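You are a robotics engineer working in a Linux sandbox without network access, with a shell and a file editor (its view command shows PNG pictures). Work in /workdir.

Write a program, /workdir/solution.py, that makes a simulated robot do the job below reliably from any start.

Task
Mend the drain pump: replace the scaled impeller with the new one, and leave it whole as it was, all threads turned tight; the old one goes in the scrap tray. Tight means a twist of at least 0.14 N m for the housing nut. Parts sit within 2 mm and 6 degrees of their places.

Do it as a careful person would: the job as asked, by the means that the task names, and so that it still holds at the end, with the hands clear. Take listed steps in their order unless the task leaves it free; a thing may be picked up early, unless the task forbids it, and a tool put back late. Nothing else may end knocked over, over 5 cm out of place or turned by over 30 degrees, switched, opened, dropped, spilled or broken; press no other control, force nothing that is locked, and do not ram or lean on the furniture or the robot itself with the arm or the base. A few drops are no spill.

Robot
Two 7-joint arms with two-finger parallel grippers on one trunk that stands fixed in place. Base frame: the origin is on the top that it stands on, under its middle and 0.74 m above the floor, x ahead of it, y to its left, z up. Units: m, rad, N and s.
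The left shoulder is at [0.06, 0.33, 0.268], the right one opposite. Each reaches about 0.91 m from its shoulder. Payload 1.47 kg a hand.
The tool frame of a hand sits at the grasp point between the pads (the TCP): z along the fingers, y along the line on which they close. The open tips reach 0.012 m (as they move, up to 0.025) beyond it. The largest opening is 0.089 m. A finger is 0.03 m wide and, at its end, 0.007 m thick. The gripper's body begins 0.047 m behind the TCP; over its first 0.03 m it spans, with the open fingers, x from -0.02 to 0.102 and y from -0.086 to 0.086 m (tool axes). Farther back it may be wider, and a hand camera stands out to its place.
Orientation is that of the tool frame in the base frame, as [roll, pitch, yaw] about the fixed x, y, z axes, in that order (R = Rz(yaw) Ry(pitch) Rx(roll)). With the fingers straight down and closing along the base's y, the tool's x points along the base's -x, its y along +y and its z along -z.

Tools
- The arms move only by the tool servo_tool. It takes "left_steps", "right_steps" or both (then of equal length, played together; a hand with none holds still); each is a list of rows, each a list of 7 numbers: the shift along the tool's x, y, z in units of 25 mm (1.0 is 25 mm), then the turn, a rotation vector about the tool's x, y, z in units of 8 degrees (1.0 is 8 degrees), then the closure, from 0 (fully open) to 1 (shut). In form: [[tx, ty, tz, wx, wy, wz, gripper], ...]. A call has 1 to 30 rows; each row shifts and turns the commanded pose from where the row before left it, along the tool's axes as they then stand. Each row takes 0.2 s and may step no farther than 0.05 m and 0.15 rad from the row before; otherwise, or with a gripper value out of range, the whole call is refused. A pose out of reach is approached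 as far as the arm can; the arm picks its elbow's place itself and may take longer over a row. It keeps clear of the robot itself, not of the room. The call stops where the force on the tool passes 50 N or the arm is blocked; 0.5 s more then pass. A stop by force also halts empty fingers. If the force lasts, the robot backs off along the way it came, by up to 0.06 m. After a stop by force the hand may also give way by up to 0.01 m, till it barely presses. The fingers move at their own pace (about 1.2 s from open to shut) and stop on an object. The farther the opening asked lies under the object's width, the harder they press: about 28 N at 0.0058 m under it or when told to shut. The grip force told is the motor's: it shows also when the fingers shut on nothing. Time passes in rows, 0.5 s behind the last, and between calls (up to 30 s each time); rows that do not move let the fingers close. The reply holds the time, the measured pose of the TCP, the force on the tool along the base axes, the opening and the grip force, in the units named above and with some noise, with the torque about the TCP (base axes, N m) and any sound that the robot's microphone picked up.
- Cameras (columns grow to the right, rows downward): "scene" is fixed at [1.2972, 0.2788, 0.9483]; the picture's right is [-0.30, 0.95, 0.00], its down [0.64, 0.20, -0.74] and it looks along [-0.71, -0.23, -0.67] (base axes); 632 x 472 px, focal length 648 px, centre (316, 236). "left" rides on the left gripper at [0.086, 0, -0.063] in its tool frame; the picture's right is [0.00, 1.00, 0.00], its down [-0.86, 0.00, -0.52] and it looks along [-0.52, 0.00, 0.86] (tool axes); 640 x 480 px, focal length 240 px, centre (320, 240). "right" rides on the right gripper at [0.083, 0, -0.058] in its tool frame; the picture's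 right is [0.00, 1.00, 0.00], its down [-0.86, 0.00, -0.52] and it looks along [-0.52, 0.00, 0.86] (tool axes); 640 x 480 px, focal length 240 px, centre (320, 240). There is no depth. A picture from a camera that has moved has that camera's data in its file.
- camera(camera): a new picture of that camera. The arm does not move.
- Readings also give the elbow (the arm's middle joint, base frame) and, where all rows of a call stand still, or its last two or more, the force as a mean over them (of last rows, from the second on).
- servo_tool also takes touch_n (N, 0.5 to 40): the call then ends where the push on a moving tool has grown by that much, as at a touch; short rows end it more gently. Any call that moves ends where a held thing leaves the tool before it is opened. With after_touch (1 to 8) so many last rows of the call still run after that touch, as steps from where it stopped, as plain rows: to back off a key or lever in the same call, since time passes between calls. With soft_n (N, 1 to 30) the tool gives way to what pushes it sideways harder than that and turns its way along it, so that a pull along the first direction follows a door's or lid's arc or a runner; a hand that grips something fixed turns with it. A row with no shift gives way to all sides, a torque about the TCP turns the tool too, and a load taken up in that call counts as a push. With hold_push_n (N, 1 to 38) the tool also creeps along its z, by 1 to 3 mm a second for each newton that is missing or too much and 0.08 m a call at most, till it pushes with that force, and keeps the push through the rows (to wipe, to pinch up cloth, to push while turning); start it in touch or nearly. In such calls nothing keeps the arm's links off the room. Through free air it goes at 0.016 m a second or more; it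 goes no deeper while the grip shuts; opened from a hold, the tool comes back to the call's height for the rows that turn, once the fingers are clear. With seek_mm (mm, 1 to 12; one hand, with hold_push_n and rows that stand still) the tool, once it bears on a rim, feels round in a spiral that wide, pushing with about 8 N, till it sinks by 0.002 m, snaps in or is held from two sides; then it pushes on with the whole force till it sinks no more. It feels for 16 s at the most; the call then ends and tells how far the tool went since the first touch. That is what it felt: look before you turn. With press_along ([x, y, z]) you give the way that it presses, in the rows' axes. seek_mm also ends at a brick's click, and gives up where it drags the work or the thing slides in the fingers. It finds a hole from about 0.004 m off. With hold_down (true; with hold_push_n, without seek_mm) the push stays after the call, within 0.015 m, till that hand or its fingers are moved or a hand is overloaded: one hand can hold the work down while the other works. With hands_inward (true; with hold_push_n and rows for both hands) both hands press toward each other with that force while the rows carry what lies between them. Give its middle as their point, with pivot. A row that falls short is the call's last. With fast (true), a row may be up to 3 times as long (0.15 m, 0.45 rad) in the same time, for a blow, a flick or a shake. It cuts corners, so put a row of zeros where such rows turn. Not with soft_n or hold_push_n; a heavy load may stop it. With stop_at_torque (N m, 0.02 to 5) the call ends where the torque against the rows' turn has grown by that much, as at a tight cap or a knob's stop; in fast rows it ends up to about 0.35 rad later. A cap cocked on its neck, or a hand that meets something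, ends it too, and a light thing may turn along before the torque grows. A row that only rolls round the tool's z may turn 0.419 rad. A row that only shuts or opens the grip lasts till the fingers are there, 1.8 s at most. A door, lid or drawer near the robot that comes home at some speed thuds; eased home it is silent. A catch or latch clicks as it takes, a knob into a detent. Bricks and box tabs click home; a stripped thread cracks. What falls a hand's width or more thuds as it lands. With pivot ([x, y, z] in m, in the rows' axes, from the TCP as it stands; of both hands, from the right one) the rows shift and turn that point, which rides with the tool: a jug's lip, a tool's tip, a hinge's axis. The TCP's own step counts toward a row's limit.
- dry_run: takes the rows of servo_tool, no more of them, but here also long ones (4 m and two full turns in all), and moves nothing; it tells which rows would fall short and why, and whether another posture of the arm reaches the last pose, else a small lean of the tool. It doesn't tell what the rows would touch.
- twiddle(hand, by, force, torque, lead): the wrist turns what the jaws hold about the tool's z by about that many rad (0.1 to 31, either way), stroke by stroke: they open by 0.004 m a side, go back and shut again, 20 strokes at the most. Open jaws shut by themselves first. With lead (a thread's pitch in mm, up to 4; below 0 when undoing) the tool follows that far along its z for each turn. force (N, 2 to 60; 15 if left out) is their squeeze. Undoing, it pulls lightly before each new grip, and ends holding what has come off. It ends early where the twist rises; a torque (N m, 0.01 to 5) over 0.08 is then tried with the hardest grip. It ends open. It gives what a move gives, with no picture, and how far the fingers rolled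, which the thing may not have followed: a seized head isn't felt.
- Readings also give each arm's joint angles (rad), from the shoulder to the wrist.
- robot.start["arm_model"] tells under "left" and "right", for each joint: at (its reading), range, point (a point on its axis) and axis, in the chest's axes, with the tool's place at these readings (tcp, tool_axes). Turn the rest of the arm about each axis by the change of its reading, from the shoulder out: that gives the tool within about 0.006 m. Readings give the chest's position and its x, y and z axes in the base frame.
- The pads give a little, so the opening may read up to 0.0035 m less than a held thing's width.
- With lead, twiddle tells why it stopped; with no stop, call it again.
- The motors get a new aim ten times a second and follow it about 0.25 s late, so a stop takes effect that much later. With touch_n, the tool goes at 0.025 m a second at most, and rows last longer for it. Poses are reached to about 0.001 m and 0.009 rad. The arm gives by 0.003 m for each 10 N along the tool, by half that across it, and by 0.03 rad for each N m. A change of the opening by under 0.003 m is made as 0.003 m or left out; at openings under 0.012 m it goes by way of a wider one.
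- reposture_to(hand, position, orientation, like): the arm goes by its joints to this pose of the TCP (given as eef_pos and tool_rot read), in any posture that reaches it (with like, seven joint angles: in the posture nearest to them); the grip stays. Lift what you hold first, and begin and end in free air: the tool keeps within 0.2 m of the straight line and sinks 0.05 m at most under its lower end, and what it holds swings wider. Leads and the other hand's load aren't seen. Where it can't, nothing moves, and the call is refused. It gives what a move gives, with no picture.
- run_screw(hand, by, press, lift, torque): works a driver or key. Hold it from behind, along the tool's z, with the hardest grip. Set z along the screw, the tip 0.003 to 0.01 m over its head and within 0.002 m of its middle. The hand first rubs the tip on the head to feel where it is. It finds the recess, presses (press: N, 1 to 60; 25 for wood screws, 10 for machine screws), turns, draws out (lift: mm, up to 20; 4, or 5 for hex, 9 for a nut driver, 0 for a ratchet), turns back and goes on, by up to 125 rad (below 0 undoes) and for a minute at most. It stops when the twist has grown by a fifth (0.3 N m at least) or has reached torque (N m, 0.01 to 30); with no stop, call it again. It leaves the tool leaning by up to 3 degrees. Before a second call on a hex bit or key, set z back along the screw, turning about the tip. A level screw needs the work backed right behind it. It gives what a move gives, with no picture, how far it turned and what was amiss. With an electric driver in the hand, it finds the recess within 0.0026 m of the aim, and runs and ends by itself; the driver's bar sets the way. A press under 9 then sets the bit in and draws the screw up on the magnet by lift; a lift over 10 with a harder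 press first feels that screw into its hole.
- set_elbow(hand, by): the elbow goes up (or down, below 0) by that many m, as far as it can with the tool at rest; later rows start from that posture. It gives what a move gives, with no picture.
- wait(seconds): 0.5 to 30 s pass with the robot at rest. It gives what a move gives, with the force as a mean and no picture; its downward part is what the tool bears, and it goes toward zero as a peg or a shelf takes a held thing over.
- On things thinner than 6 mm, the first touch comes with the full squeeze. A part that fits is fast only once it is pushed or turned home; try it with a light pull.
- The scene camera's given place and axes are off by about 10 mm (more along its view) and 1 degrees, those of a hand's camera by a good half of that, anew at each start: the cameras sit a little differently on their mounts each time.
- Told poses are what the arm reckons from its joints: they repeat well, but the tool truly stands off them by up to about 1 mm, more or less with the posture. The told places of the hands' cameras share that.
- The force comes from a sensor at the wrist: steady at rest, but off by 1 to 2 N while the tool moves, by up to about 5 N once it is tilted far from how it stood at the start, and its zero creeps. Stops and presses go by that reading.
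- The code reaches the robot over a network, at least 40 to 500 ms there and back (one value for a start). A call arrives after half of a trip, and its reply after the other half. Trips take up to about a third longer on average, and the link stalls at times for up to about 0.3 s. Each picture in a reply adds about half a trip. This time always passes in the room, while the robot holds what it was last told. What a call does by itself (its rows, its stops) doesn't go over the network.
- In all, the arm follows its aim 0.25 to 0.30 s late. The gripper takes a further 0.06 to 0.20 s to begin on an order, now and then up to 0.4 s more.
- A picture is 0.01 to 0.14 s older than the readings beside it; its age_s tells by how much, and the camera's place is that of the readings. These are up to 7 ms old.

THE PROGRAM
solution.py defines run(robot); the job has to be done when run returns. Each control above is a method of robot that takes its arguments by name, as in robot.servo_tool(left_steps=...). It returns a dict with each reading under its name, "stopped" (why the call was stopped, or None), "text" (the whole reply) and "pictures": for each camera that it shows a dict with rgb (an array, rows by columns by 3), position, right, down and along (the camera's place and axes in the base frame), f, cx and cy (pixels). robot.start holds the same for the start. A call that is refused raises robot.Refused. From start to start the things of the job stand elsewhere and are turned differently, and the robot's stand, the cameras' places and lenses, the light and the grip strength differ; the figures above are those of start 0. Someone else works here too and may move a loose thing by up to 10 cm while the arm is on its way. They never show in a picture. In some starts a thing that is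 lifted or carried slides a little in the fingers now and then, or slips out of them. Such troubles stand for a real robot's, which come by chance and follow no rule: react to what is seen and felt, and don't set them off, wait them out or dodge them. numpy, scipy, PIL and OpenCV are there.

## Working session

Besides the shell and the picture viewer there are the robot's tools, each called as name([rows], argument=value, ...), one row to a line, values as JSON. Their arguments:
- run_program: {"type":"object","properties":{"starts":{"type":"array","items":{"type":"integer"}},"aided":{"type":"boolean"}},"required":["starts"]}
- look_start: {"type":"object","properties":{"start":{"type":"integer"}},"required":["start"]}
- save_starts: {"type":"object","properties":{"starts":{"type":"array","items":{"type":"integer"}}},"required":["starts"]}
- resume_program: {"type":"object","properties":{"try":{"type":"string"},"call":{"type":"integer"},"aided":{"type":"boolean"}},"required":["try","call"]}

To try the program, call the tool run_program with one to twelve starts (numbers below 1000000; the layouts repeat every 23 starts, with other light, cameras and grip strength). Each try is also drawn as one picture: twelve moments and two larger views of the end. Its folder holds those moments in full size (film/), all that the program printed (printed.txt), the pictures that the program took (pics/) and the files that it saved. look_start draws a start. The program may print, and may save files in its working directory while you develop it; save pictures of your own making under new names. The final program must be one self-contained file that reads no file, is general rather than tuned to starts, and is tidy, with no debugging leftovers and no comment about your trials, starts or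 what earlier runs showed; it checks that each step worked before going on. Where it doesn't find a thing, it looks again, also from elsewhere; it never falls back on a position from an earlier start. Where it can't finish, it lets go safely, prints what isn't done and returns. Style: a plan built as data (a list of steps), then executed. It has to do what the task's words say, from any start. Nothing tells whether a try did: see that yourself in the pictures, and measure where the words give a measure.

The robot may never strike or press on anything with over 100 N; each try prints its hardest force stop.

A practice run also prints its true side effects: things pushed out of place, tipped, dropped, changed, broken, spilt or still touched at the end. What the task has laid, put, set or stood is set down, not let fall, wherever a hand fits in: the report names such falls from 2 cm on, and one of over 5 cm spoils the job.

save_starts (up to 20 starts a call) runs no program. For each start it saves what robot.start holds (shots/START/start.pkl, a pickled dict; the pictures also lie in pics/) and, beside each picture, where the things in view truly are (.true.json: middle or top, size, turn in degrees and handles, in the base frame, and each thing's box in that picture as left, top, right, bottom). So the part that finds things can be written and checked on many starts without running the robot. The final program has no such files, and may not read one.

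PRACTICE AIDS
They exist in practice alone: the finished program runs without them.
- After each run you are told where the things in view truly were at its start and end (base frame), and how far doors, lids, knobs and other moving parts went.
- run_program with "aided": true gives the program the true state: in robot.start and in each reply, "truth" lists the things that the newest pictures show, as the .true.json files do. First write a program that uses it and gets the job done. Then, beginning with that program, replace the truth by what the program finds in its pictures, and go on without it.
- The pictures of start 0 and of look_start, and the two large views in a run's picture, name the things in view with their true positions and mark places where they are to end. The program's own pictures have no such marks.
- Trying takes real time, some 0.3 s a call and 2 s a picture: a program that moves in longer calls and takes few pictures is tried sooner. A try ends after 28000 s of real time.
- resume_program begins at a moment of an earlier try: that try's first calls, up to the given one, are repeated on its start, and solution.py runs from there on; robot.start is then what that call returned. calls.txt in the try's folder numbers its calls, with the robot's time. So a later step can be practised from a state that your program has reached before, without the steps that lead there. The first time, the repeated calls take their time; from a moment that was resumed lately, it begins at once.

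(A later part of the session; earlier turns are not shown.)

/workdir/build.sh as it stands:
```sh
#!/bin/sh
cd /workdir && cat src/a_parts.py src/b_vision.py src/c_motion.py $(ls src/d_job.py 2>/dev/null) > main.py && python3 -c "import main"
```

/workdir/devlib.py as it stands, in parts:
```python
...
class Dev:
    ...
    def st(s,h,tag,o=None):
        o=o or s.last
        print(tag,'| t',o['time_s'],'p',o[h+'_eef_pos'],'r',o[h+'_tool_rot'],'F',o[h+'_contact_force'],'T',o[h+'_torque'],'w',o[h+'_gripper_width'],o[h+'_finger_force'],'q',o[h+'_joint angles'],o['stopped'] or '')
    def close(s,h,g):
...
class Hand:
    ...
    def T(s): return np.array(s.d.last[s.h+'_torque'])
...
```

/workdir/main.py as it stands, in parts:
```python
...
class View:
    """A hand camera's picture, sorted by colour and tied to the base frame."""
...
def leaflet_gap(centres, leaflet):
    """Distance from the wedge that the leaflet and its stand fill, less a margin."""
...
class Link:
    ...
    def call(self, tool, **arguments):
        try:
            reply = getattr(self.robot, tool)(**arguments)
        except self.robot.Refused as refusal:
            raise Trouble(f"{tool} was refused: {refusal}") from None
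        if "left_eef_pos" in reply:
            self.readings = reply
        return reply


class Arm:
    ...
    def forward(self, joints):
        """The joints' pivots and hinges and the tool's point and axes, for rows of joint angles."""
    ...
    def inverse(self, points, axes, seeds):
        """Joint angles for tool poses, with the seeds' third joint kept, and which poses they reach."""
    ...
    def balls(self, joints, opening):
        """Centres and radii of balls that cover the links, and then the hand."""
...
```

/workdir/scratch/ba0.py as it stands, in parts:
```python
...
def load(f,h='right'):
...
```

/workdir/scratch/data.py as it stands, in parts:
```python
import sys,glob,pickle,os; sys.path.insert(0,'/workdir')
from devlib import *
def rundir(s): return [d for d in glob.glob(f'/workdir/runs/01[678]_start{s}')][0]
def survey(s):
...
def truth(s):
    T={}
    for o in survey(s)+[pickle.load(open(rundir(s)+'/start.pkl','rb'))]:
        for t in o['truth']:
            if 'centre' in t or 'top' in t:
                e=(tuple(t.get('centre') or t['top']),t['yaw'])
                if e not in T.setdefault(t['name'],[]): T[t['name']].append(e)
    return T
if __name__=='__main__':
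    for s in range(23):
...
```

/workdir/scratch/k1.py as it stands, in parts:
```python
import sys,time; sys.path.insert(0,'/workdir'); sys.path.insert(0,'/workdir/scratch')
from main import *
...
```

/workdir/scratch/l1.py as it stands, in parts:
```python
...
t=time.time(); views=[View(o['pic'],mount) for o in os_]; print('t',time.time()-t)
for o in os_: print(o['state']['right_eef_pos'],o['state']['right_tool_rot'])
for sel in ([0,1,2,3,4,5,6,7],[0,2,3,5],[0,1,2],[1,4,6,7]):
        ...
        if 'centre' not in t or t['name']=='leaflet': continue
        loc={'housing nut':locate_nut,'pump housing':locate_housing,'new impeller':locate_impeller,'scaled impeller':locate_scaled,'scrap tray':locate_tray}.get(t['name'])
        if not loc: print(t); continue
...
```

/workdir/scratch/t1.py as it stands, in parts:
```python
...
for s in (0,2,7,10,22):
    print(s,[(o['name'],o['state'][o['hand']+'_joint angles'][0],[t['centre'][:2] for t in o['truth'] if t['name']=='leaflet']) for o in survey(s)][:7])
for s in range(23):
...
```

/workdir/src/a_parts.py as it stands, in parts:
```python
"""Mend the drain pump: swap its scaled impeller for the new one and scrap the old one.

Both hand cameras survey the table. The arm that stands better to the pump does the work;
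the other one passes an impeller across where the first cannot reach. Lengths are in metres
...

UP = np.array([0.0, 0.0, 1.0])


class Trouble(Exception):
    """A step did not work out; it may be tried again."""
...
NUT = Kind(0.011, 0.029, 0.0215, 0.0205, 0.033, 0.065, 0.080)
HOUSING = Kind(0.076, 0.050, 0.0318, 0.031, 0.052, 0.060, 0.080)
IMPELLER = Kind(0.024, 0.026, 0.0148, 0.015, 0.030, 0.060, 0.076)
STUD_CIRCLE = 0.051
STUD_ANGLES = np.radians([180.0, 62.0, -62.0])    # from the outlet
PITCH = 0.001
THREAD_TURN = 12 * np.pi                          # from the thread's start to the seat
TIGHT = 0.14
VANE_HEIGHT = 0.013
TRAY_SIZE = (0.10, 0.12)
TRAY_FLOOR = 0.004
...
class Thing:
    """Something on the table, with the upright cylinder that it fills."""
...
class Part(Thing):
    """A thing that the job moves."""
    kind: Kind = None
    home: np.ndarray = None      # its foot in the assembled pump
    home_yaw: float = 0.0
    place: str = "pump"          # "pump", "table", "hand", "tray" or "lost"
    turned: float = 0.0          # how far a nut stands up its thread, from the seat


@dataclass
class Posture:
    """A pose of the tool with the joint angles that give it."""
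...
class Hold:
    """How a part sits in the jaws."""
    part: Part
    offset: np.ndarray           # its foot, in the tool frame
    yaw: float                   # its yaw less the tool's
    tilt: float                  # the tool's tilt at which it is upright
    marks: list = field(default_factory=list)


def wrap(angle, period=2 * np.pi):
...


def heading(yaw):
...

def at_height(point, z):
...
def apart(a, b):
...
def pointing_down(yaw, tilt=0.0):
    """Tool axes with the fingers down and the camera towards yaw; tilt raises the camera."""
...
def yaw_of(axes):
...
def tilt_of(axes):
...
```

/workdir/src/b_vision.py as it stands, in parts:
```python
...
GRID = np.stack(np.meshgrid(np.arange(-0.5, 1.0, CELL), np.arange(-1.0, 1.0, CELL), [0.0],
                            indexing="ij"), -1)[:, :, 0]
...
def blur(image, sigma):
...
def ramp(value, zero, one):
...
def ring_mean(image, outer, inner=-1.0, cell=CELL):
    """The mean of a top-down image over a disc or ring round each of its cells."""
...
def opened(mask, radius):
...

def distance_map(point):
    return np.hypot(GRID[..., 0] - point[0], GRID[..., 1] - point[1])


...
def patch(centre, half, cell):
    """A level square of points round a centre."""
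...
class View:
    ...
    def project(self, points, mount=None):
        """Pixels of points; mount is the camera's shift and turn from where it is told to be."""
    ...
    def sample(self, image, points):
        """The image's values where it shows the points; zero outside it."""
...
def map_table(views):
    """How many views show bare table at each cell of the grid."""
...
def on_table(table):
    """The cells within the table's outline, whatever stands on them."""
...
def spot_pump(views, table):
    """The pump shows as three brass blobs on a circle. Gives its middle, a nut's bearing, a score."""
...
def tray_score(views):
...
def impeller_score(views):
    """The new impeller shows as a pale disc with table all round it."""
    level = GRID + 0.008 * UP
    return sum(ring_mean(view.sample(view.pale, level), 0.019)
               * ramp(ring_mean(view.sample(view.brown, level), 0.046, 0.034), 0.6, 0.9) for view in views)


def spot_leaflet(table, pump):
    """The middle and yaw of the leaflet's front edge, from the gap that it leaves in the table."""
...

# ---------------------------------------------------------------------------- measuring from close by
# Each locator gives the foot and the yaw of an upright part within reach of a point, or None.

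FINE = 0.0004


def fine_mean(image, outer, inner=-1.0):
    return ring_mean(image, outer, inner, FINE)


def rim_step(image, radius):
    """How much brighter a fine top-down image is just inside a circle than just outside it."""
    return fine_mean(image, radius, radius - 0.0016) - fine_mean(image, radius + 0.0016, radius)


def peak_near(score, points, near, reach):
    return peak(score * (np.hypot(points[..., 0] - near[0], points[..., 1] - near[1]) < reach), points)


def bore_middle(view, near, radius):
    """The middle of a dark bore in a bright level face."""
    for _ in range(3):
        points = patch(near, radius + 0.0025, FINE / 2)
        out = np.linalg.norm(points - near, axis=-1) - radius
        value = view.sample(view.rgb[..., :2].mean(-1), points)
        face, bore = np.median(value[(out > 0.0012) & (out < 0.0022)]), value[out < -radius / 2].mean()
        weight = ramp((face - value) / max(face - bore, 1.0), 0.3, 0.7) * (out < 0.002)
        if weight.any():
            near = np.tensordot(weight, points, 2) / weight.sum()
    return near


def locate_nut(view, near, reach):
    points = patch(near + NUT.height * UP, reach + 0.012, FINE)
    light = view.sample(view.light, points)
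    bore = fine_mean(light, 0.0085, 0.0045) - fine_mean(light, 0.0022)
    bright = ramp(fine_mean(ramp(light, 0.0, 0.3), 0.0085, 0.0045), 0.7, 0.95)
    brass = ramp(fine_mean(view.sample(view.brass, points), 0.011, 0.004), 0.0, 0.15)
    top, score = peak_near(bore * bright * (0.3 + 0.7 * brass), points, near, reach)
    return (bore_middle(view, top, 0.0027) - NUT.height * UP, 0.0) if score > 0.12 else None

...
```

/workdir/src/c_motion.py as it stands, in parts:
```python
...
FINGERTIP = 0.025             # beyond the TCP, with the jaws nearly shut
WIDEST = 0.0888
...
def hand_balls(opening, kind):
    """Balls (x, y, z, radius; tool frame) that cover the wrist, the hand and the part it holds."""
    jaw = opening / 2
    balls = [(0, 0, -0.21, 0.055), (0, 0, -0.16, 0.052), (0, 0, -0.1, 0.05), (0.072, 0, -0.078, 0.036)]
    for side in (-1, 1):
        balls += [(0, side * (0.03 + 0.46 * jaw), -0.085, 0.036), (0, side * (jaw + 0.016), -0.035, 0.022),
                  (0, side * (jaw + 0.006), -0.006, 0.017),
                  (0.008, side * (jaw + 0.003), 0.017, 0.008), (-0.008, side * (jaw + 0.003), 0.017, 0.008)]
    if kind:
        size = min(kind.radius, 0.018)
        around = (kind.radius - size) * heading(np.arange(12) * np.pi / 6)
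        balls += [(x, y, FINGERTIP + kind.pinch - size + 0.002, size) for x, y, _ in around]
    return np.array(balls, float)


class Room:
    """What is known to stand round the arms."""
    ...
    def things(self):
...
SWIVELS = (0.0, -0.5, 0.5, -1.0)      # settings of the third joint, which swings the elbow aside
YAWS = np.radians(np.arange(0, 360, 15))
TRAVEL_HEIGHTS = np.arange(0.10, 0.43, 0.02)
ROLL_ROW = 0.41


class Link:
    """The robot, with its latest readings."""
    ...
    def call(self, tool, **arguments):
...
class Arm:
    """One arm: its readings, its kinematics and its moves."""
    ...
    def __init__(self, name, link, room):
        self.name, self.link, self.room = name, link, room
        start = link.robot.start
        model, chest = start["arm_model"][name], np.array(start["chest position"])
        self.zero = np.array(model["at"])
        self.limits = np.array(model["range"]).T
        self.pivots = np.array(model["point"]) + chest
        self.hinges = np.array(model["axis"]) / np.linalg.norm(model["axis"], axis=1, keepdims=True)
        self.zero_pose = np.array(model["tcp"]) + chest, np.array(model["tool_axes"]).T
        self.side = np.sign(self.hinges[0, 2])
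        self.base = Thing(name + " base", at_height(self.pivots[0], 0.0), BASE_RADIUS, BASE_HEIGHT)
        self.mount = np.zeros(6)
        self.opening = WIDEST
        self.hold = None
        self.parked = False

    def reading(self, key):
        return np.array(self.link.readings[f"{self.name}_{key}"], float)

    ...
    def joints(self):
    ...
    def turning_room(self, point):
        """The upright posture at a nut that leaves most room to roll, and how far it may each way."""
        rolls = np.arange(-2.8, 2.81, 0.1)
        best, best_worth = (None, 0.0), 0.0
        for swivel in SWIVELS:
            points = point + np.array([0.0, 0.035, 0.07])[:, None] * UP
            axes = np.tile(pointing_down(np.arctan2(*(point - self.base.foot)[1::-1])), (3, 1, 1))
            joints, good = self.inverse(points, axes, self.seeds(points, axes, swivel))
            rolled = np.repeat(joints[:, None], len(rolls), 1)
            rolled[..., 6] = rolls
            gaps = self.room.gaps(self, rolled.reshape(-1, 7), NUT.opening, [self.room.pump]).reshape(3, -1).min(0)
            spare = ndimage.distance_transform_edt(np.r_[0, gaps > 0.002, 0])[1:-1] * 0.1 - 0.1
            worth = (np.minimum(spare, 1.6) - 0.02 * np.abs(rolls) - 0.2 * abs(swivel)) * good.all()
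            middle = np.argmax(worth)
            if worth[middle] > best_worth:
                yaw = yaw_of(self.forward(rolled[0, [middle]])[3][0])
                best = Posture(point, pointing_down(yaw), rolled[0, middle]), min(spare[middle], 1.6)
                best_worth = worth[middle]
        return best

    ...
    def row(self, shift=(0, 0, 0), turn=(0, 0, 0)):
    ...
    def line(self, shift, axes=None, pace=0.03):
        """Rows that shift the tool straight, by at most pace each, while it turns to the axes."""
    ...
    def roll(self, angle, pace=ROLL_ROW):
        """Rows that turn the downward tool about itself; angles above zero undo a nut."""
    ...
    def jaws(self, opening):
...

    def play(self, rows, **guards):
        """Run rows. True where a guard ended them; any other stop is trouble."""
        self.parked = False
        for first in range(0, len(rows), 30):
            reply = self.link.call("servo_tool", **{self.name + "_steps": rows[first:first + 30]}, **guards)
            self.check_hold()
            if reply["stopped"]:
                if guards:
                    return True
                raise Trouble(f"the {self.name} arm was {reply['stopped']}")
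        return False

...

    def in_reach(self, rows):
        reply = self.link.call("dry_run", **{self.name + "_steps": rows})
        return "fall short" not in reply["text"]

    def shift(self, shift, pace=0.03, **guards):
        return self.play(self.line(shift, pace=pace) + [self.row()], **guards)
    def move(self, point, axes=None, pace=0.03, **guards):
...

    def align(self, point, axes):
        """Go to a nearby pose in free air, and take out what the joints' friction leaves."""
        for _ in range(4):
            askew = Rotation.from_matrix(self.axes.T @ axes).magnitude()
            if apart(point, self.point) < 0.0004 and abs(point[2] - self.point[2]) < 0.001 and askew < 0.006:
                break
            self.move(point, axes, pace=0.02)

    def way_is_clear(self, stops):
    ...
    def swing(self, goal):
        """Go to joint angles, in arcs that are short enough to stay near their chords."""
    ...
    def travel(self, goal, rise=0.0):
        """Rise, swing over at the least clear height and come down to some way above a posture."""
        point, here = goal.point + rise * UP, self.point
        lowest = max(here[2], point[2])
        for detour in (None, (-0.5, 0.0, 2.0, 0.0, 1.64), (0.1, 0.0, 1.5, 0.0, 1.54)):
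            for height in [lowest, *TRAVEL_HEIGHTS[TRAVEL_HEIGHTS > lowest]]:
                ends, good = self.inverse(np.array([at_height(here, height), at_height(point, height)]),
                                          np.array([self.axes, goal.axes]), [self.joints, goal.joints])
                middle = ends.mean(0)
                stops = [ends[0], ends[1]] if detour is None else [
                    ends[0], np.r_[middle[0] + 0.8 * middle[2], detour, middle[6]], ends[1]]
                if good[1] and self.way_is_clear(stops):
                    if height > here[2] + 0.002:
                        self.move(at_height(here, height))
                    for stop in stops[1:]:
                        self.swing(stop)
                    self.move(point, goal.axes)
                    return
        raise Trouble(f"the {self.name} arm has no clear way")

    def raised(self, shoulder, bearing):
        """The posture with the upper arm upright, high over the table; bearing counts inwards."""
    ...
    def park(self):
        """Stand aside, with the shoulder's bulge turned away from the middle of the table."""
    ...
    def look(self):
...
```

```bash
cd /workdir && python3 - <<'EOF'
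s=open('src/b_vision.py').read()
i=s.index('# ---------------------------------------------------------------------------- measuring from close by')
s=s[:i]+'''# ---------------------------------------------------------------------------- measuring from close by
# Each locator gives the foot and the yaw of an upright thing within an area, or None.

FINE = 0.0004


@dataclass
class Area:
    """Where to look for a foot: within reach of a point and level with it, but not at taken places."""
    middle: np.ndarray
    reach: float
    taken: list = field(default_factory=list)
    yaw: float = None            # the thing's yaw, where that is roughly known

    def points(self, height, margin, cell=FINE):
        return patch(self.middle + height * UP, self.reach + margin, cell)

    def peak(self, score, points):
        allowed = distance_map(self.middle, points) < self.reach
        for place in self.taken:
            allowed &= distance_map(place, points) > 0.015
        return peak(score * allowed, points)


def fine_mean(image, outer, inner=-1.0):
    return ring_mean(image, outer, inner, FINE)


def rim_step(image, radius):
    """How much brighter a fine top-down image is just inside a circle than just outside it."""
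    return fine_mean(image, radius, radius - 0.0016) - fine_mean(image, radius + 0.0016, radius)


def bore_middle(view, near, radius):
    """The middle of a dark bore in a bright level face."""
    for _ in range(3):
        points = patch(near, radius + 0.0025, FINE / 2)
        out = distance_map(near, points) - radius
        value = view.sample(view.rgb[..., :2].mean(-1), points)
        face, bore = np.median(value[(out > 0.0012) & (out < 0.0022)]), value[out < -radius / 2].mean()
        weight = ramp((face - value) / max(face - bore, 1.0), 0.3, 0.7) * (out < 0.002)
        if weight.any():
            near = np.tensordot(weight, points, 2) / weight.sum()
    return near


def locate_nut(view, area):
    points = area.points(NUT.height, 0.012)
    light = view.sample(view.light, points)
    bore = fine_mean(light, 0.0085, 0.0045) - fine_mean(light, 0.0022)
    bright = ramp(fine_mean(ramp(light, 0.0, 0.3), 0.0085, 0.0045), 0.7, 0.95)
    brass = ramp(fine_mean(view.sample(view.brass, points), 0.011, 0.004), 0.0, 0.15)
    top, score = area.peak(bore * bright * (0.3 + 0.7 * brass), points)
    return (bore_middle(view, top, 0.0027) - NUT.height * UP, 0.0) if score > 0.12 else None


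def locate_housing(view, area):
    points = area.points(0.005, 0.07)
    flange = fine_mean(view.sample(view.pale, points), 0.06, 0.04)
    middle, score = area.peak(rim_step(view.sample(view.light, points), 0.063) * ramp(flange, 0.2, 0.5), points)
    if score < 0.1:
        return None
    yaws = np.radians(np.arange(0, 360, 0.5)) if area.yaw is None else area.yaw + np.radians(np.arange(-20, 20, 0.5))
    holes = middle + STUD_CIRCLE * heading(yaws[:, None] + STUD_ANGLES)
    around = holes[..., None, :] + 0.0065 * heading(np.arange(8) * np.pi / 4)
    face = np.sort(view.sample(view.light, around.reshape(len(yaws), -1, 3)).reshape(-1, 3, 8))[..., 1]
    darkness = np.clip(face - view.sample(view.light, holes), 0, 0.8)
    outlet = middle + 0.012 * UP + np.linspace(0.05, 0.074, 7)[:, None] * heading(yaws)[:, None]
    best = np.argmax(darkness.sum(1) + 0.3 * view.sample(view.pale, outlet).mean(1))
    seen = darkness[best] > 0.25
    if seen.sum() < 2:
        return None
    found = np.array([bore_middle(view, hole, 0.0035) for hole in holes[best, seen]])

    def misfit(guess):
        return (guess[:2] + STUD_CIRCLE * heading(guess[2] + STUD_ANGLES[seen])[:, :2] - found[:, :2]).ravel()

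    fit = least_squares(misfit, np.r_[middle[:2], yaws[best]], x_scale=1e-3).x
    return at_height(fit, area.middle[2]), fit[2]


def locate_impeller(view, area):
    points = area.points(0.0015, 0.027)
    pale = view.sample(view.pale, points)
    rim = rim_step(view.sample(view.light, points), IMPELLER.radius) + rim_step(pale, IMPELLER.radius)
    middle, score = area.peak(rim * ramp(fine_mean(pale, 0.023), 0.1, 0.4), points)
    if score < 0.2:
        return None
    foot = at_height(middle, area.middle[2])
    yaws = np.radians(np.arange(360))
    vanes = foot + VANE_HEIGHT * UP + np.linspace(0.011, 0.022, 12)[:, None, None] * heading(yaws)
    light = view.sample(view.light, vanes).mean(0)
    edges = np.abs(np.roll(light, 2) - np.roll(light, -2)).reshape(6, -1).sum(0)
    return foot, yaws[np.argmax(ndimage.gaussian_filter1d(edges, 3, mode="wrap"))]


def locate_scaled(view, area):
    """The scaled impeller shows as a mottled disc on an even ground."""
    points = area.points(0.008, 0.036)
    mottled = view.sample(ramp(np.abs(view.light - blur(view.light, 3)), 0.04, 0.15), points)
    middle, score = area.peak(fine_mean(mottled, 0.024) - fine_mean(mottled, 0.035, 0.028), points)
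    return (at_height(middle, area.middle[2]), 0.0) if score > 0.25 else None


def locate_tray(view, area):
    cell = 0.001
    points = area.points(0.02, 0.09, cell)
    labels, _ = ndimage.label(opened(view.sample(view.red, points) > 0.5, 2))
    sizes = np.bincount(labels.ravel())[1:] * cell ** 2
    if not (sizes > 0.005).any():
        return None
    middle, sides, _ = cv2.minAreaRect((points[labels == 1 + np.argmax(sizes)][:, :2] / cell).astype(np.float32))
    whole = np.abs(np.sort(sides) * cell - TRAY_SIZE).max() < 0.018
    return (at_height(middle, 0.0) * cell, 0.0) if whole else None


def nut_seats(middle, yaw):
    return at_height(middle, NUT.seat) + STUD_CIRCLE * heading(yaw + STUD_ANGLES)


def calibrate(views, middle, yaw, doubt):
    """Fit the camera's mount, and the pump's middle and outlet yaw, to the nuts in the views.

    doubt is how far the given middle may be off. Gives the three, or None where they don't fit.
    """
    sightings = []
    for view in views:
        nuts = [locate_nut(view, Area(seat, 0.04)) for seat in nut_seats(middle, yaw)]
        sightings += [(view, index, view.project(nut[0] + NUT.height * UP)) for index, nut in enumerate(nuts) if nut]
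    if len(sightings) < 8:
        return None

    def misfit(guess, turn):
        tops = np.roll(nut_seats(guess[6:8], guess[8]), turn, 0) + NUT.height * UP
        seen = [view.project(tops[index], guess[:6]) - pixel for view, index, pixel in sightings]
        return np.concatenate(seen + [guess[:3] * 20, guess[3:6] * 15, (guess[6:8] - middle[:2]) * 0.2 / doubt])

    fits = []
    for turn in range(3):
        start = np.r_[np.zeros(6), middle[:2], yaw + turn * 2 * np.pi / 3]
        fits.append(least_squares(misfit, start, args=(turn,), loss="soft_l1", f_scale=0.5, x_scale=1e-3))
    best = min(fits, key=lambda fit: fit.cost)
    if np.percentile(np.abs(best.fun[:2 * len(sightings)]), 75) > 1.0:
        return None
    return best.x[:6], at_height(best.x[6:8], 0.0), best.x[8]


'''
s=s.replace('''def distance_map(point):
    return np.hypot(GRID[..., 0] - point[0], GRID[..., 1] - point[1])''','''def distance_map(point, points=GRID):
    return np.hypot(points[..., 0] - point[0], points[..., 1] - point[1])''')
open('src/b_vision.py','w').write(s)

s=open('src/a_parts.py').read()
s=s.replace('''    kind: Kind = None
    home: np.ndarray = None      # its foot in the assembled pump
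    home_yaw: float = 0.0
    place: str = "pump"          # "pump", "table", "hand", "tray" or "lost"
    turned: float = 0.0          # how far a nut stands up its thread, from the seat
''','''    kind: Kind = None
    locator: callable = None
    home: np.ndarray = None      # its foot in the assembled pump
    home_yaw: float = 0.0
    grip_yaws: tuple = YAWS      # yaws of the tool, from its own, at which it may be gripped
    place: str = "pump"          # "pump", "table", "hand", "tray" or "lost"
    turned: float = 0.0          # how far a nut stands up its thread, from the seat
''')
s=s.replace('''    marks: list = field(default_factory=list)
''','')
s=s.replace('''UP = np.array([0.0, 0.0, 1.0])
''','''UP = np.array([0.0, 0.0, 1.0])
YAWS = tuple(np.radians(np.arange(0, 360, 15)))
''')
open('src/a_parts.py','w').write(s)

s=open('src/c_motion.py').read()
s=s.replace("YAWS = np.radians(np.arange(0, 360, 15))\n","")
s=s.replace("    jaw = opening / 2\n","    jaw = max(opening, kind.neck if kind else 0.0) / 2\n")
s=s.replace("np.minimum(spare, 1.6)","np.minimum(spare, WIDEST_ROLL)").replace("min(spare[middle], 1.6)","min(spare[middle], WIDEST_ROLL)")
s=s.replace("ROLL_ROW = 0.41\n","ROLL_ROW = 0.41\nWIDEST_ROLL = 2.4\n")
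s=s.replace('''                if good[1] and self.way_is_clear(stops):
                    if height > here[2] + 0.002:
                        self.move(at_height(here, height))
                    for stop in stops[1:]:
                        self.swing(stop)
''','''                rises = height > here[2] + 0.002
                if good[1] and (good[0] or not rises) and self.way_is_clear(stops):
                    if rises:
                        self.move(at_height(here, height))
                    if detour is not None or np.abs(ends[1] - ends[0]).max() > 0.2:
                        for stop in stops[1:]:
                            self.swing(stop)
                        self.move(at_height(point, height), goal.axes)
''')
s=s.replace('''    def play(self, rows, **guards):''','''    def still(self):
        """Rows in which the arm catches up with its aim."""
        return [self.row()] * 2

    def play(self, rows, **guards):''')
s=s.replace('''    def in_reach(self, rows):
        reply = self.link.call("dry_run", **{self.name + "_steps": rows})
        return "fall short" not in reply["text"]

''','''    def release(self):
        self.hold = None
        self.play(self.jaws(min(WIDEST, max(self.opening, float(self.reading("gripper_width")) + 0.012))))

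''')
s=s.replace("        self.parked = False\n\n    def reading","        self.parked = False\n        self.calibrated = False\n\n    def reading")
open('src/c_motion.py','w').write(s)
EOF
cat > src/d_job.py <<'EOF'
# ---------------------------------------------------------------------------- the job

HOVER = 0.055
UPRIGHT = (0.0,)
ANY_TILT = tuple(np.radians([0, -10, 10, -20, 20]))
SWEEPS = ((-1.5, -0.7, 0.1, 0.75, 1.3), (-1.1, -0.3, 0.45, 1.05, 1.45))
ATTEMPTS = 6


class Job:
    """The steps of the job. Each one starts from the known state, so it can be tried again."""

    def __init__(self, robot):
        self.room, link = Room(), Link(robot)
        self.arms = self.room.arms = [Arm(name, link, self.room) for name in ("left", "right")]
        self.worker = None
        self.views = []
        self.parts = {}

    def other(self, arm):
        return self.arms[arm is self.arms[0]]

    def use(self, arm):
        self.other(arm).park()
        return arm

    # finding out how things stand

    def sweep(self, bearings):
        """Take pictures of the table with each hand in turn, from high above it."""
        arms = sorted(self.arms, key=lambda arm: arm.side * arm.point[1])
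        shoulders = {arm: np.clip(arm.joints[0], -1.6, 1.4) for arm in arms}
        for arm in arms:
            arm.travel(arm.raised(shoulders[arm], bearings[0]))
        for arm in arms:
            for bearing in bearings:
                arm.travel(arm.raised(shoulders[arm], bearing))
                self.views.append(arm.look())
            arm.travel(arm.raised(shoulders[arm], -0.7))

    def read_views(self):
        """Map the table and what stands on it from the sweeps' pictures; gives the new impeller's foot."""
        table = map_table(self.views)
        if self.room.pump is None:
            middle, bearing, score = spot_pump(self.views, table)
            if score < 1.0:
                raise Trouble("the pump is not in sight")
            pump = Thing("pump", middle, 0.078, 0.112, bearing + np.pi)
        else:
            pump = self.room.pump
        elsewhere = on_table(table) & (distance_map(pump.foot) > 0.09)
        tray, tray_sure = peak(tray_score(self.views) * elsewhere)
        impeller, impeller_sure = peak(impeller_score(self.views) * elsewhere)
        leaflet = spot_leaflet(table, pump.foot)
        if tray_sure < 1.5 or impeller_sure < 0.6 or leaflet is None:
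            raise Trouble("the scrap tray, the new impeller or the leaflet is not in sight")
        self.room.table, self.room.pump, self.room.leaflet = table, pump, leaflet
        self.room.tray = Thing("scrap tray", tray, 0.08, 0.025)
        return impeller

    def survey(self):
        self.sweep(SWEEPS[bool(self.views)])
        self.read_views()

    def viewpoints(self, arm, point, height):
        """Postures from which the hand's camera has the point clear of the fingers."""
        poses = [(at_height(point, height) - 0.045 * heading(yaw), pointing_down(yaw)) for yaw in YAWS]
        return arm.postures(poses, arm.opening, rises=())

    def calibrate_on_pump(self, arm):
        pump, views, yaws = self.room.pump, [], []
        self.use(arm)
        for height in (0.2, 0.16, 0.16, 0.19, 0.17, 0.18):
            postures = self.viewpoints(arm, pump.foot, height)
            if not postures:
                continue
            posture = max(postures, key=lambda posture: min([1.4] + [
                abs(wrap(yaw_of(posture.axes) - yaw)) for yaw in yaws]))
            arm.travel(posture)
            views.append(arm.look())
            yaws.append(yaw_of(posture.axes))
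            fit = len(views) >= 4 and calibrate(views, pump.foot, pump.yaw, 0.02)
            if fit:
                arm.mount[:], pump.foot, pump.yaw = fit
                arm.calibrated = True
                return
        raise Trouble(f"the {arm.name} hand has no good view of the nuts")

    def measure(self):
        """Choose the working arm, set both cameras right and list the parts."""
        pump = self.room.pump
        grips = nut_seats(pump.foot, pump.yaw) + (NUT.pinch + FINGERTIP) * UP
        self.worker = max(self.arms, key=lambda arm: min(
            1.2, *(arm.turning_room(grip)[1] for grip in grips)) - abs(apart(arm.base.foot, pump.foot) - 0.4))
        for arm in (self.other(self.worker), self.worker):
            if not arm.calibrated:
                self.calibrate_on_pump(arm)
        impeller = self.read_views()

        def add(name, kind, locator, place, yaw=0.0):
            home = at_height(place, kind.seat)
            self.parts[name] = Part(name, home, kind.radius, kind.height, yaw, kind, locator, home, yaw)
            return self.parts[name]

        for name, seat in zip(NUTS, nut_seats(pump.foot, pump.yaw)):
            add(name, NUT, locate_nut, seat)
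        add("scaled impeller", IMPELLER, locate_scaled, pump.foot)
        new = add("new impeller", IMPELLER, locate_impeller, pump.foot, pump.yaw + np.pi / 6)
        new.foot, new.place = impeller, "table"
        housing = add("housing", HOUSING, locate_housing, pump.foot, pump.yaw)
        housing.grip_yaws = [yaw for yaw in np.radians([0, 120, -120]) if self.grips(
            self.worker, housing, yaws=[housing.yaw + yaw])]
        self.room.parts = list(self.parts.values())

    def locate(self, view, part, foot, reach, yaw=None):
        twins = [each.foot for each in self.room.things() if each is not part and each.name in NUTS]
        return part.locator(view, Area(foot, reach, twins if part.kind is NUT else [], yaw))

    def find(self, arm, part):
        """Measure where a part stands, from above where it was."""
        view = arm.look()
        found = self.locate(view, part, part.foot, 0.015, part.yaw) or self.locate(view, part, part.foot, 0.13)
        if not found:
            part.place = "lost"
            raise Trouble(f"the {part.name} is not where it was")
        part.foot, part.yaw = found

    def search(self, part):
        """Look for a part from above where it was last seen, and then from all round there."""
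        for point in [part.foot, *(part.foot + 0.14 * heading(np.arange(6) * np.pi / 3))]:
            for arm in (self.worker, self.other(self.worker)):
                postures = self.viewpoints(arm, point, 0.17)
                if postures:
                    self.use(arm).travel(postures[0])
                    found = self.locate(arm.look(), part, point, 0.13)
                    if found:
                        (part.foot, part.yaw), part.place = found, "table"
                        return
                    break
        raise Trouble(f"the {part.name} cannot be found")

    # picking up and setting down

    def grips(self, arm, part, foot=None, yaws=None, tilts=UPRIGHT):
        """The postures, best first, in which an arm's fingers are round a part's neck."""
        foot = part.foot if foot is None else foot
        yaws = part.yaw + np.array(part.grip_yaws) if yaws is None else yaws
        poses = []
        for tilt in tilts:
            tips = foot + (part.kind.pinch + 0.015 * abs(np.sin(tilt))) * UP
            poses += [(tips - FINGERTIP * axes[:, 2], axes) for axes in (pointing_down(yaw, tilt) for yaw in yaws)]
        bearers = [thing for thing in (self.room.pump, self.room.tray) if foot[2] > 0.002
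                   and apart(thing.foot, foot) < thing.radius]
        return arm.postures(poses, part.kind.opening, [part] + bearers)

    def grasp(self, arm, part, point):
        """From above a part, come down round it and shut the jaws."""
        if arm.move(point, touch_n=6):
            raise Trouble(f"the fingers met something on their way down to the {part.name}")
        arm.play(arm.jaws(0.0))
        if not arm.grips(part.kind):
            raise Trouble(f"the {part.name} is not between the fingers")

    def note_hold(self, arm, part):
        """Measure how a gripped part sits in the jaws, while its height is still known."""
        if part.locator is not locate_scaled:
            foot, yaw = self.locate(arm.look(), part, part.foot, 0.006, part.yaw) or (part.foot, part.yaw)
            part.foot, part.yaw = foot, yaw if part.kind is HOUSING else part.yaw
        axes = arm.axes
        arm.hold = Hold(part, axes.T @ (part.foot - arm.point), part.yaw - yaw_of(axes), tilt_of(axes))
        part.place = "hand"

    def pick(self, arm, part, grip):
        self.use(arm).opening = part.kind.opening
        arm.travel(grip, HOVER)
        if part.place == "table":
            self.find(arm, part)
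            yaw = yaw_of(grip.axes)
            grips = self.grips(arm, part, yaws=[yaw], tilts=[tilt_of(grip.axes)])
            if not grips or apart(grips[0].point, grip.point) > 0.02:
                raise Trouble(f"the {part.name} has been moved")
            grip = grips[0]
        arm.align(grip.point + HOVER * UP, grip.axes)
        self.grasp(arm, part, grip.point)
        self.note_hold(arm, part)
        if arm.shift(HOVER * UP, touch_n=20):
            part.place = "pump" if part.foot[2] > 0.03 else "table"
            arm.release()
            raise Trouble(f"the {part.name} is stuck")

    def take(self, arm, part):
        """Get a part upright into an arm's jaws, by way of a free spot where it cannot be had so."""
        for holder in self.arms:
            if holder.hold and (holder is not arm or holder.hold.part is not part or abs(holder.hold.tilt) > 0.05):
                self.lay_down(holder, self.arms)
        if part.place == "lost":
            self.search(part)
        if part.place != "hand" and not self.grips(arm, part):
            options = [(each, self.grips(each, part, tilts=ANY_TILT)) for each in (arm, self.other(arm))]
            options = [(each, grips[0]) for each, grips in options if grips]
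            if not options:
                raise Trouble(f"the {part.name} is out of reach")
            helper, grip = min(options, key=lambda option: round(abs(tilt_of(option[1].axes)), 2))
            self.pick(helper, part, grip)
            self.lay_down(helper, [helper, arm])
        if part.place != "hand":
            grips = self.grips(arm, part)
            if not grips:
                raise Trouble(f"the {part.name} is out of reach")
            self.pick(arm, part, grips[0])

    def free_spots(self, part):
        """Places on the bare table, well clear of its edges and of other things; nearest the pump first."""
        free = ring_mean(self.room.table > 1.5, part.radius + 0.03) > 0.98
        for thing in self.room.things():
            free &= distance_map(thing.foot) > thing.radius + part.radius + 0.04
        spots = GRID[::6, ::6][free[::6, ::6]]
        return spots[np.argsort(distance_map(self.room.pump.foot, spots))]

    def lay_down(self, arm, takers):
        """Set what an arm holds on a free spot where all the takers have room to grip it."""
        part, yaws = arm.hold.part, YAWS[::2]
        for spot in self.free_spots(part):
            if all(0.2 < apart(spot, each.base.foot) < 0.66 for each in takers):
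                rooms = [{round(yaw_of(grip.axes), 2) for grip in self.grips(each, part, spot, yaws)} for each in takers]
                grips = min(map(len, rooms)) > len(yaws) / 2 and self.grips(arm, part, spot, YAWS, [arm.hold.tilt])
                if grips:
                    self.set_down(arm, spot, grips[0], "table")
                    return
        raise Trouble(f"there is no free spot for the {part.name}")

    def carry(self, arm, foot, grip, rise):
        """Bring the held part to some way above a place; gives the tool's point for it to be there."""
        point = foot - grip.axes @ arm.hold.offset
        self.use(arm).travel(Posture(point, grip.axes, grip.joints), rise)
        return point

    def lower(self, arm, point, gently=0.012, beyond=0.004):
        """Come down until the held part touches something; gives how far above the point that was."""
        rows = arm.line(point + gently * UP - arm.point, pace=0.005)
        rows += arm.line(-(gently + beyond) * UP, pace=0.0012)
        arm.play(rows + arm.still(), touch_n=3.5)
        return arm.point[2] - point[2]

    def let_go(self, arm, place):
        hold = arm.hold
        part = hold.part
        part.yaw, part.place = yaw_of(arm.axes) + hold.yaw, place
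        part.foot = at_height(arm.point + arm.axes @ hold.offset, {"pump": part.kind.seat, "tray": TRAY_FLOOR}.get(place, 0))
        arm.release()
        arm.shift(HOVER * UP)

    def set_down(self, arm, foot, grip, place):
        if self.lower(arm, self.carry(arm, foot, grip, HOVER)) > 0.015:
            raise Trouble(f"something is in the way under the {arm.hold.part.name}")
        self.let_go(arm, place)

    def bring_over_pump(self, part, foot, grip):
        """Hold a part just above its studs or shaft; gives the tool's point for its foot to be there."""
        arm, hold = self.worker, self.worker.hold
        clear = part.kind.guide - foot[2]
        self.carry(arm, foot, grip, clear + 0.035)
        expected, yaw = arm.point + arm.axes @ hold.offset, yaw_of(arm.axes) + hold.yaw
        found = self.locate(arm.look(), part, expected, 0.006, yaw)
        if not found or apart(found[0], expected) > 0.0012:
            self.lay_down(arm, [arm])
            raise Trouble(f"the {part.name} slid in the fingers")
        point = foot - grip.axes @ hold.offset
        arm.align(point + (clear + 0.008) * UP, grip.axes)
        return point

    # the steps

    def lay_aside(self, part):
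        if part.place != "table":
            self.take(self.worker, part)
            self.lay_down(self.worker, [self.worker])

    def tray_grips(self, arm, part):
        """The places on the tray's floor, with a posture for each, where an arm can lay a part."""
        middle = at_height(self.room.tray.foot, TRAY_FLOOR)
        outward = (middle - arm.base.foot) / apart(middle, arm.base.foot) * (1, 1, 0)
        for tilts in (UPRIGHT, ANY_TILT):
            for foot in (middle, middle + 0.01 * outward, middle - 0.01 * outward):
                for grip in self.grips(arm, part, foot, YAWS, tilts)[:1]:
                    yield foot, grip

    def scrap(self, part):
        tray = self.room.tray
        arms = [arm for arm in (self.worker, self.other(self.worker)) if any(self.tray_grips(arm, part))]
        if not arms:
            raise Trouble("the scrap tray is out of reach")
        arm = arms[0]
        self.take(arm, part)
        self.room.pump.height = 0.088
        foot, grip = next(self.tray_grips(arm, part))
        self.carry(arm, foot, grip, 0.1)
        found = locate_tray(arm.look(), Area(tray.foot, 0.12))
        if not found or apart(found[0], tray.foot) > 0.02:
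            tray.foot = found[0] if found else tray.foot
            raise Trouble("the scrap tray is not where it was")
        foot, tray.foot = foot + found[0] - tray.foot, found[0]
        self.set_down(arm, foot, grip, "tray")
        if not locate_scaled(arm.look(), Area(part.foot, 0.02)):
            print("The scaled impeller does not show in the tray.")

    def seat(self, part):
        """Lower the new impeller onto its shaft, or the housing onto its studs."""
        arm = self.worker
        self.take(arm, part)
        turns = np.arange(6) * np.pi / 3 if part.kind is IMPELLER else np.zeros(1)
        grips = self.grips(arm, part, part.home, part.home_yaw + turns - arm.hold.yaw)
        if not grips:
            self.lay_down(arm, [arm])
            raise Trouble(f"the {part.name} cannot be seated as it is held")
        point = self.bring_over_pump(part, part.home, grips[0])
        if self.lower(arm, point, part.kind.guide - part.kind.seat + 0.006) > 0.002:
            arm.shift(0.03 * UP)
            self.lay_down(arm, [arm])
            raise Trouble(f"the {part.name} did not go all the way down")
        self.let_go(arm, "pump")
        self.room.pump.height = 0.112 if part.kind is HOUSING else 0.088
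        found = self.locate(arm.look(), part, part.home, 0.01, part.yaw)
        if not found or apart(found[0], part.home) > 0.002:
            print(f"The {part.name} does not show at its place.")

    def turning_place(self, nut):
        posture, span = self.worker.turning_room(nut.home + (NUT.pinch + FINGERTIP) * UP)
        if posture is None:
            raise Trouble(f"there is no room to turn the {nut.name}")
        return posture, span

    def regrip(self, nut, posture, roll):
        """With open jaws round a nut on its stud, roll to so far from a posture; then shut them."""
        arm = self.worker
        yaw = yaw_of(posture.axes)
        rows = arm.jaws(NUT.opening) + arm.roll(roll - wrap(yaw_of(arm.axes) - yaw))
        arm.play(rows + arm.still())
        arm.align(posture.point, pointing_down(yaw + roll), 0.001)
        rest = arm.twist
        arm.play(arm.jaws(0.0))
        if not arm.grips(NUT):
            raise Trouble(f"the {nut.name} is not between the fingers")
        return rest

    def reach_nut(self, nut, posture):
        arm = self.use(self.worker)
        arm.opening = NUT.opening
        arm.travel(posture, 0.035)
        arm.align(posture.point + 0.035 * UP, posture.axes)
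        if arm.move(posture.point, touch_n=6):
            raise Trouble(f"the fingers met something on their way down to the {nut.name}")

    def stroke(self, angle, pace=ROLL_ROW, **guards):
        """Turn the gripped nut, leading it along its thread; gives the turn made and whether a guard ended it."""
        arm = self.worker
        before = arm.joints[6]
        lead = [arm.row(shift=(0, 0, -angle * PITCH / (2 * np.pi)))]
        stopped = arm.play(lead + arm.roll(angle, pace) + arm.still(), **guards)
        return arm.side * (before - arm.joints[6]), stopped

    def unscrew(self, nut):
        if nut.place != "pump":
            return
        arm = self.worker
        posture, span = self.turning_place(nut)
        self.reach_nut(nut, posture)
        for _ in range(int(1.6 * THREAD_TURN / (2 * span)) + 1):
            self.regrip(nut, posture, -span)
            nut.turned += self.stroke(2 * span)[0]
            if nut.turned > THREAD_TURN - 2 and not arm.shift(0.005 * UP, pace=0.0008, touch_n=4):
                nut.foot = nut.home + (THREAD_TURN / (2 * np.pi) * PITCH + 0.005) * UP
                self.note_hold(arm, nut)
                arm.shift(0.04 * UP)
                return
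        raise Trouble(f"the {nut.name} does not come off")

    def start_nut(self, nut, posture, span):
        """Set a nut on its stud, down to where the thread begins."""
        arm = self.worker
        self.take(arm, nut)
        foot = nut.home + THREAD_TURN / (2 * np.pi) * PITCH * UP
        point = self.bring_over_pump(nut, foot, posture)
        if self.lower(arm, point, NUT.guide - foot[2] + 0.004) > 0.004:
            arm.shift(0.03 * UP)
            self.lay_down(arm, [arm])
            raise Trouble(f"the {nut.name} did not go onto its stud")
        arm.hold, nut.place, nut.foot, nut.turned = None, "pump", nut.home, THREAD_TURN
        nut.turned += self.stroke(-span)[0]

    def screw_on(self, nut):
        posture, span = self.turning_place(nut)
        if nut.place == "pump":
            self.reach_nut(nut, posture)
        else:
            self.start_nut(nut, posture, span)
        for _ in range(int(1.6 * THREAD_TURN / (2 * span)) + 3):
            self.regrip(nut, posture, span)
            far = nut.turned > 5
            angle = min(2 * span, nut.turned - 4) if far else 2 * span
            turn, stopped = self.stroke(-angle, ROLL_ROW if far else 0.1, stop_at_torque=0.08)
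            nut.turned += turn
            if stopped:
                break
        else:
            raise Trouble(f"the {nut.name} does not come tight")
        rest = self.regrip(nut, posture, 0.4)
        twist = 0.0
        for _ in range(16):
            self.stroke(-0.05)
            twist = max(twist, self.worker.twist - rest)
            if twist > TIGHT + 0.03:
                break
        self.worker.release()
        self.worker.shift(0.04 * UP)
        if twist < TIGHT:
            raise Trouble(f"the {nut.name} took only {twist:.2f} N m")

    def withdraw(self):
        for arm in self.arms:
            arm.park()

    # when a step goes wrong

    def back_off(self):
        """Raise a hand that is down among the things, opening it first unless it carries a part."""
        for arm in self.arms:
            if arm.point[2] < 0.15:
                if not arm.hold:
                    arm.release()
                arm.shift(0.05 * UP, touch_n=15)

    def attempt(self, step, *arguments):
        """Run a step, again after trouble. True once it has worked."""
        for tries in range(ATTEMPTS):
            try:
                if tries:
                    self.back_off()
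                step(self, *arguments)
                return True
            except Trouble as trouble:
                print(f"  {trouble}")
        return False

    def give_up(self):
        self.back_off()
        for arm in self.arms:
            if arm.hold:
                self.lay_down(arm, [arm])
        self.withdraw()


NUTS = ("first nut", "second nut", "third nut")
PLAN = [
    ("survey the table", Job.survey),
    ("measure the pump", Job.measure),
    *[step for nut in NUTS for step in ((f"unscrew the {nut}", Job.unscrew, nut),
                                        (f"lay the {nut} aside", Job.lay_aside, nut))],
    ("lift the housing off and lay it aside", Job.lay_aside, "housing"),
    ("put the scaled impeller in the scrap tray", Job.scrap, "scaled impeller"),
    ("set the new impeller on the shaft", Job.seat, "new impeller"),
    ("set the housing on the studs", Job.seat, "housing"),
    *[(f"screw the {nut} on tight", Job.screw_on, nut) for nut in NUTS],
    ("take the hands away", Job.withdraw),
]


def run(robot):
    job = Job(robot)
    for done, (title, step, *names) in enumerate(PLAN):
        print(title)
        if not job.attempt(step, *(job.parts[name] for name in names)):
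            job.attempt(Job.give_up)
            print("Not done: " + "; ".join(title for title, *_ in PLAN[done:]))
            return
    print("The pump is mended.")
EOF
python3 - <<'EOF'
s=open('/workdir/src/c_motion.py').read()
s=s.replace('''    def align(self, point, axes):''','''    def align(self, point, axes, within=0.0004):''')
s=s.replace('''apart(point, self.point) < 0.0004 and abs(point[2] - self.point[2]) < 0.001 and askew < 0.006:''','''apart(point, self.point) < within and abs(point[2] - self.point[2]) < 2.5 * within and askew < 15 * within:''')
open('/workdir/src/c_motion.py','w').write(s)
EOF
./build.sh
```

```text
(no output)
```

```bash
cd /workdir && cat > scratch/mock.py <<'EOF'
"""kinematic mock: checks the planning on all layouts"""
import sys,time,pickle,copy; sys.path.insert(0,'/workdir'); sys.path.insert(0,'/workdir/scratch')
import main; from main import *
import data
np.set_printoptions(precision=3,suppress=True,linewidth=200)
class Fake:
    class Refused(Exception): pass
    def __init__(s,st):
        s.start=pickle.load(open(data.rundir(st)+'/start.pkl','rb')); s.r={k:v for k,v in s.start.items() if k not in('pictures',)}
        s.t=0; s.mingap=(1,''); s.log=[]; s.calls=0
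    def bind(s,job): s.job=job; s.arms={a.name:a for a in job.arms}
    def setq(s,h,q):
        a=s.arms[h]; _,_,p,ax=a.forward(q[None]); s.r=dict(s.r)
        s.r[h+'_joint angles']=q.tolist(); s.r[h+'_eef_pos']=p[0].tolist(); s.r[h+'_tool_rot']=Rotation.from_matrix(ax[0]).as_euler('xyz').tolist()
        if s.job.room.leaflet is not None:
            c,r=a.balls(q[None],a.opening); g=(leaflet_gap(c,s.job.room.leaflet)-r).min()
            if g<s.mingap[0]: s.mingap=(g,h,q)
    def reposture_to(s,hand,position,orientation,like):
        s.calls+=1; s.t+=3; s.setq(hand,np.array(like)); s.r['stopped']=None; return s.r
    def servo_tool(s,left_steps=None,right_steps=None,**g):
        h='left' if left_steps else 'right'; rows=left_steps or right_steps; a=s.arms[h]; s.calls+=1
        q=np.array(s.r[h+'_joint angles']); _,_,p,ax=a.forward(q[None]); p,ax=p[0],ax[0]
        assert len(rows)<=30
        s.t+=0.9
        for r in rows:
            d=np.array(r[:3])*0.025; w=np.radians(np.array(r[3:6])*8); s.t+=max(0.2,np.linalg.norm(d)/0.025 if 'touch_n' in g else 0)
            assert np.linalg.norm(d)<=0.05 and (np.linalg.norm(w)<=0.15 or (np.abs(r[:5]).max()==0 and abs(w[2])<=0.419)),r
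            assert 0<=r[6]<=1
            p=p+ax@d; ax=ax@Rotation.from_rotvec(w).as_matrix()
            if np.abs(r[:6]).max()>0:
                q0=q; q,ok=a.inverse(p[None],ax[None],q[None]); q=q[0]
                if not ok[0] and (abs(q[6])>3.05 or np.linalg.norm(a.forward(q[None])[2][0]-p)>0.002) or abs(q[6]-q0[6])>1: print('   !! row not reached',h,q,p)
                s.setq(h,q)
        s.r=dict(s.r); w=(1-rows[-1][6])*WIDEST
        if w<0.001: w=s.neck
        s.r[h+'_gripper_width']=w; s.r['stopped']=None
        if 'stop_at_torque' in g and s.nut.turned<4.5: s.r['stopped']='torque'
        s.r[h+'_torque']=[0,0,0.2 if w==s.neck else 0]
        return s.r
    def camera(s,camera): s.t+=0.5; return {'pictures':{camera:None}}
def runmock(st,verbose=False):
    f=Fake(st); job=Job(f); f.bind(job); T=data.truth(st)
    views=[View(o['pic'],np.zeros(6)) for o in data.survey(st)]
    Arm.look=lambda self: f.camera(self.name)
    rv=Job.read_views
    def read(self): self.views=views; return rv(self)
    job.read_views=lambda: read(job)
    (c,yaw),=T['pump housing'][:1]; yaw=np.radians(yaw-90); mid=at_height(c,0)-0.006*heading(yaw)
    main.calibrate=lambda *a:(np.zeros(6),mid,yaw)
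    job.locate=lambda view,part,foot,reach,yaw=None:(foot,part.yaw if yaw is None else yaw)
    main.locate_tray=lambda v,a:(at_height(T['scrap tray'][0][0],0),0)
    main.locate_scaled=lambda v,a:(1,0)
    def lower(arm,point,*a): arm.move(point); return 0
    job.lower=lower
    out=[]
    pk=Job.pick; sd=Job.set_down
    def pick(arm,part,grip): f.neck=part.kind.neck; out.append(f"{arm.name[0]}^{part.name[:3]}"+(f"t{np.degrees(tilt_of(grip.axes)):.0f}" if abs(tilt_of(grip.axes))>.05 else '')+(f"s{grip.joints[2]:.1f}" if grip.joints[2] else '')); pk(job,arm,part,grip)
    def setd(arm,foot,grip,place): out.append(f"{arm.name[0]}v{place[:2]}{foot[:2].round(2)}"+(f"t{np.degrees(tilt_of(grip.axes)):.0f}" if abs(tilt_of(grip.axes))>.05 else '')); sd(job,arm,foot,grip,place)
    job.pick=pick; job.set_down=setd
    t0=time.time(); ok=True
    for title,step,*names in PLAN:
        parts=[job.parts[n] for n in names]
        if parts: f.neck=parts[0].kind.neck; f.nut=parts[0]
        if verbose: print(title,round(f.t),round(time.time()-t0,1))
        if not job.attempt(step,*parts): print('FAILED',title); ok=False; break
    spans=[round(job.turning_place(job.parts[n])[1],1) for n in NUTS] if ok else 0
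    print(st,job.worker and job.worker.name,'spans',spans,'t',round(f.t),'calls',f.calls,'cpu',round(time.time()-t0),'leafgap',round(f.mingap[0],3),' '.join(out))
if __name__=='__main__':
    for st in sys.argv[1:]: runmock(int(st),len(sys.argv)==2)
EOF
timeout 500 python3 scratch/mock.py 0
```

```text
survey the table 0 0.0Traceback (most recent call last):
  File "/workdir/scratch/mock.py", line 69, in <module>
    for st in sys.argv[1:]: runmock(int(st),len(sys.argv)==2)
                            ~~~~~~~^^^^^^^^^^^^^^^^^^^^^^^^^^
  File "/workdir/scratch/mock.py", line 65, in runmock
    if not job.attempt(step,*parts): print('FAILED',title); ok=False; break
           ~~~~~~~~~~~^^^^^^^^^^^^^
  File "/workdir/main.py", line 1249, in attempt
    step(self, *arguments)
    ~~~~^^^^^^^^^^^^^^^^^^
  File "/workdir/main.py", line 872, in survey
    self.sweep(SWEEPS[bool(self.views)])
    ~~~~~~~~~~^^^^^^^^^^^^^^^^^^^^^^^^^^
  File "/workdir/main.py", line 844, in sweep
    arm.travel(arm.raised(shoulders[arm], bearings[0]))
    ~~~~~~~~~~^^^^^^^^^^^^^^^^^^^^^^^^^^^^^^^^^^^^^^^^^
  File "/workdir/main.py", line 776, in travel
    self.move(at_height(here, height))
    ~~~~~~~~~^^^^^^^^^^^^^^^^^^^^^^^^^
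  File "/workdir/main.py", line 732, in move
    return self.play(self.line(point - self.point, axes, pace) + [self.row()], **guards)
           ~~~~~~~~~^^^^^^^^^^^^^^^^^^^^^^^^^^^^^^^^^^^^^^^^^^^^^^^^^^^^^^^^^^^^^^^^^^^^
  File "/workdir/main.py", line 710, in play
    reply = self.link.call("servo_tool", **{self.name + "_steps": rows[first:first + 30]}, **guards)
  File "/workdir/main.py", line 542, in call
    reply = getattr(self.robot, tool)(**arguments)
  File "/workdir/scratch/mock.py", line 38, in servo_tool
    s.r[h+'_torque']=[0,0,0.2 if w==s.neck else 0]
                                    ^^^^^^
AttributeError: 'Fake' object has no attribute 'neck'
```

```bash
cd /workdir && wc -l src/*.py main.py && sed -i 's/s.t=0; s.mingap/s.neck=0; s.t=0; s.mingap/' scratch/mock.py && timeout 500 python3 scratch/mock.py 0
```

```text
   118 src/a_parts.py
   327 src/b_vision.py
   365 src/c_motion.py
   476 src/d_job.py
  1286 main.py
  2572 total
survey the table 0 0.0
  the left arm has no clear way
  the left arm has no clear way
  the left arm has no clear way
  the left arm has no clear way
  the left arm has no clear way
  the left arm has no clear way
FAILED survey the table
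0 None spans 0 t 20 calls 11 cpu 0 leafgap 1 
```

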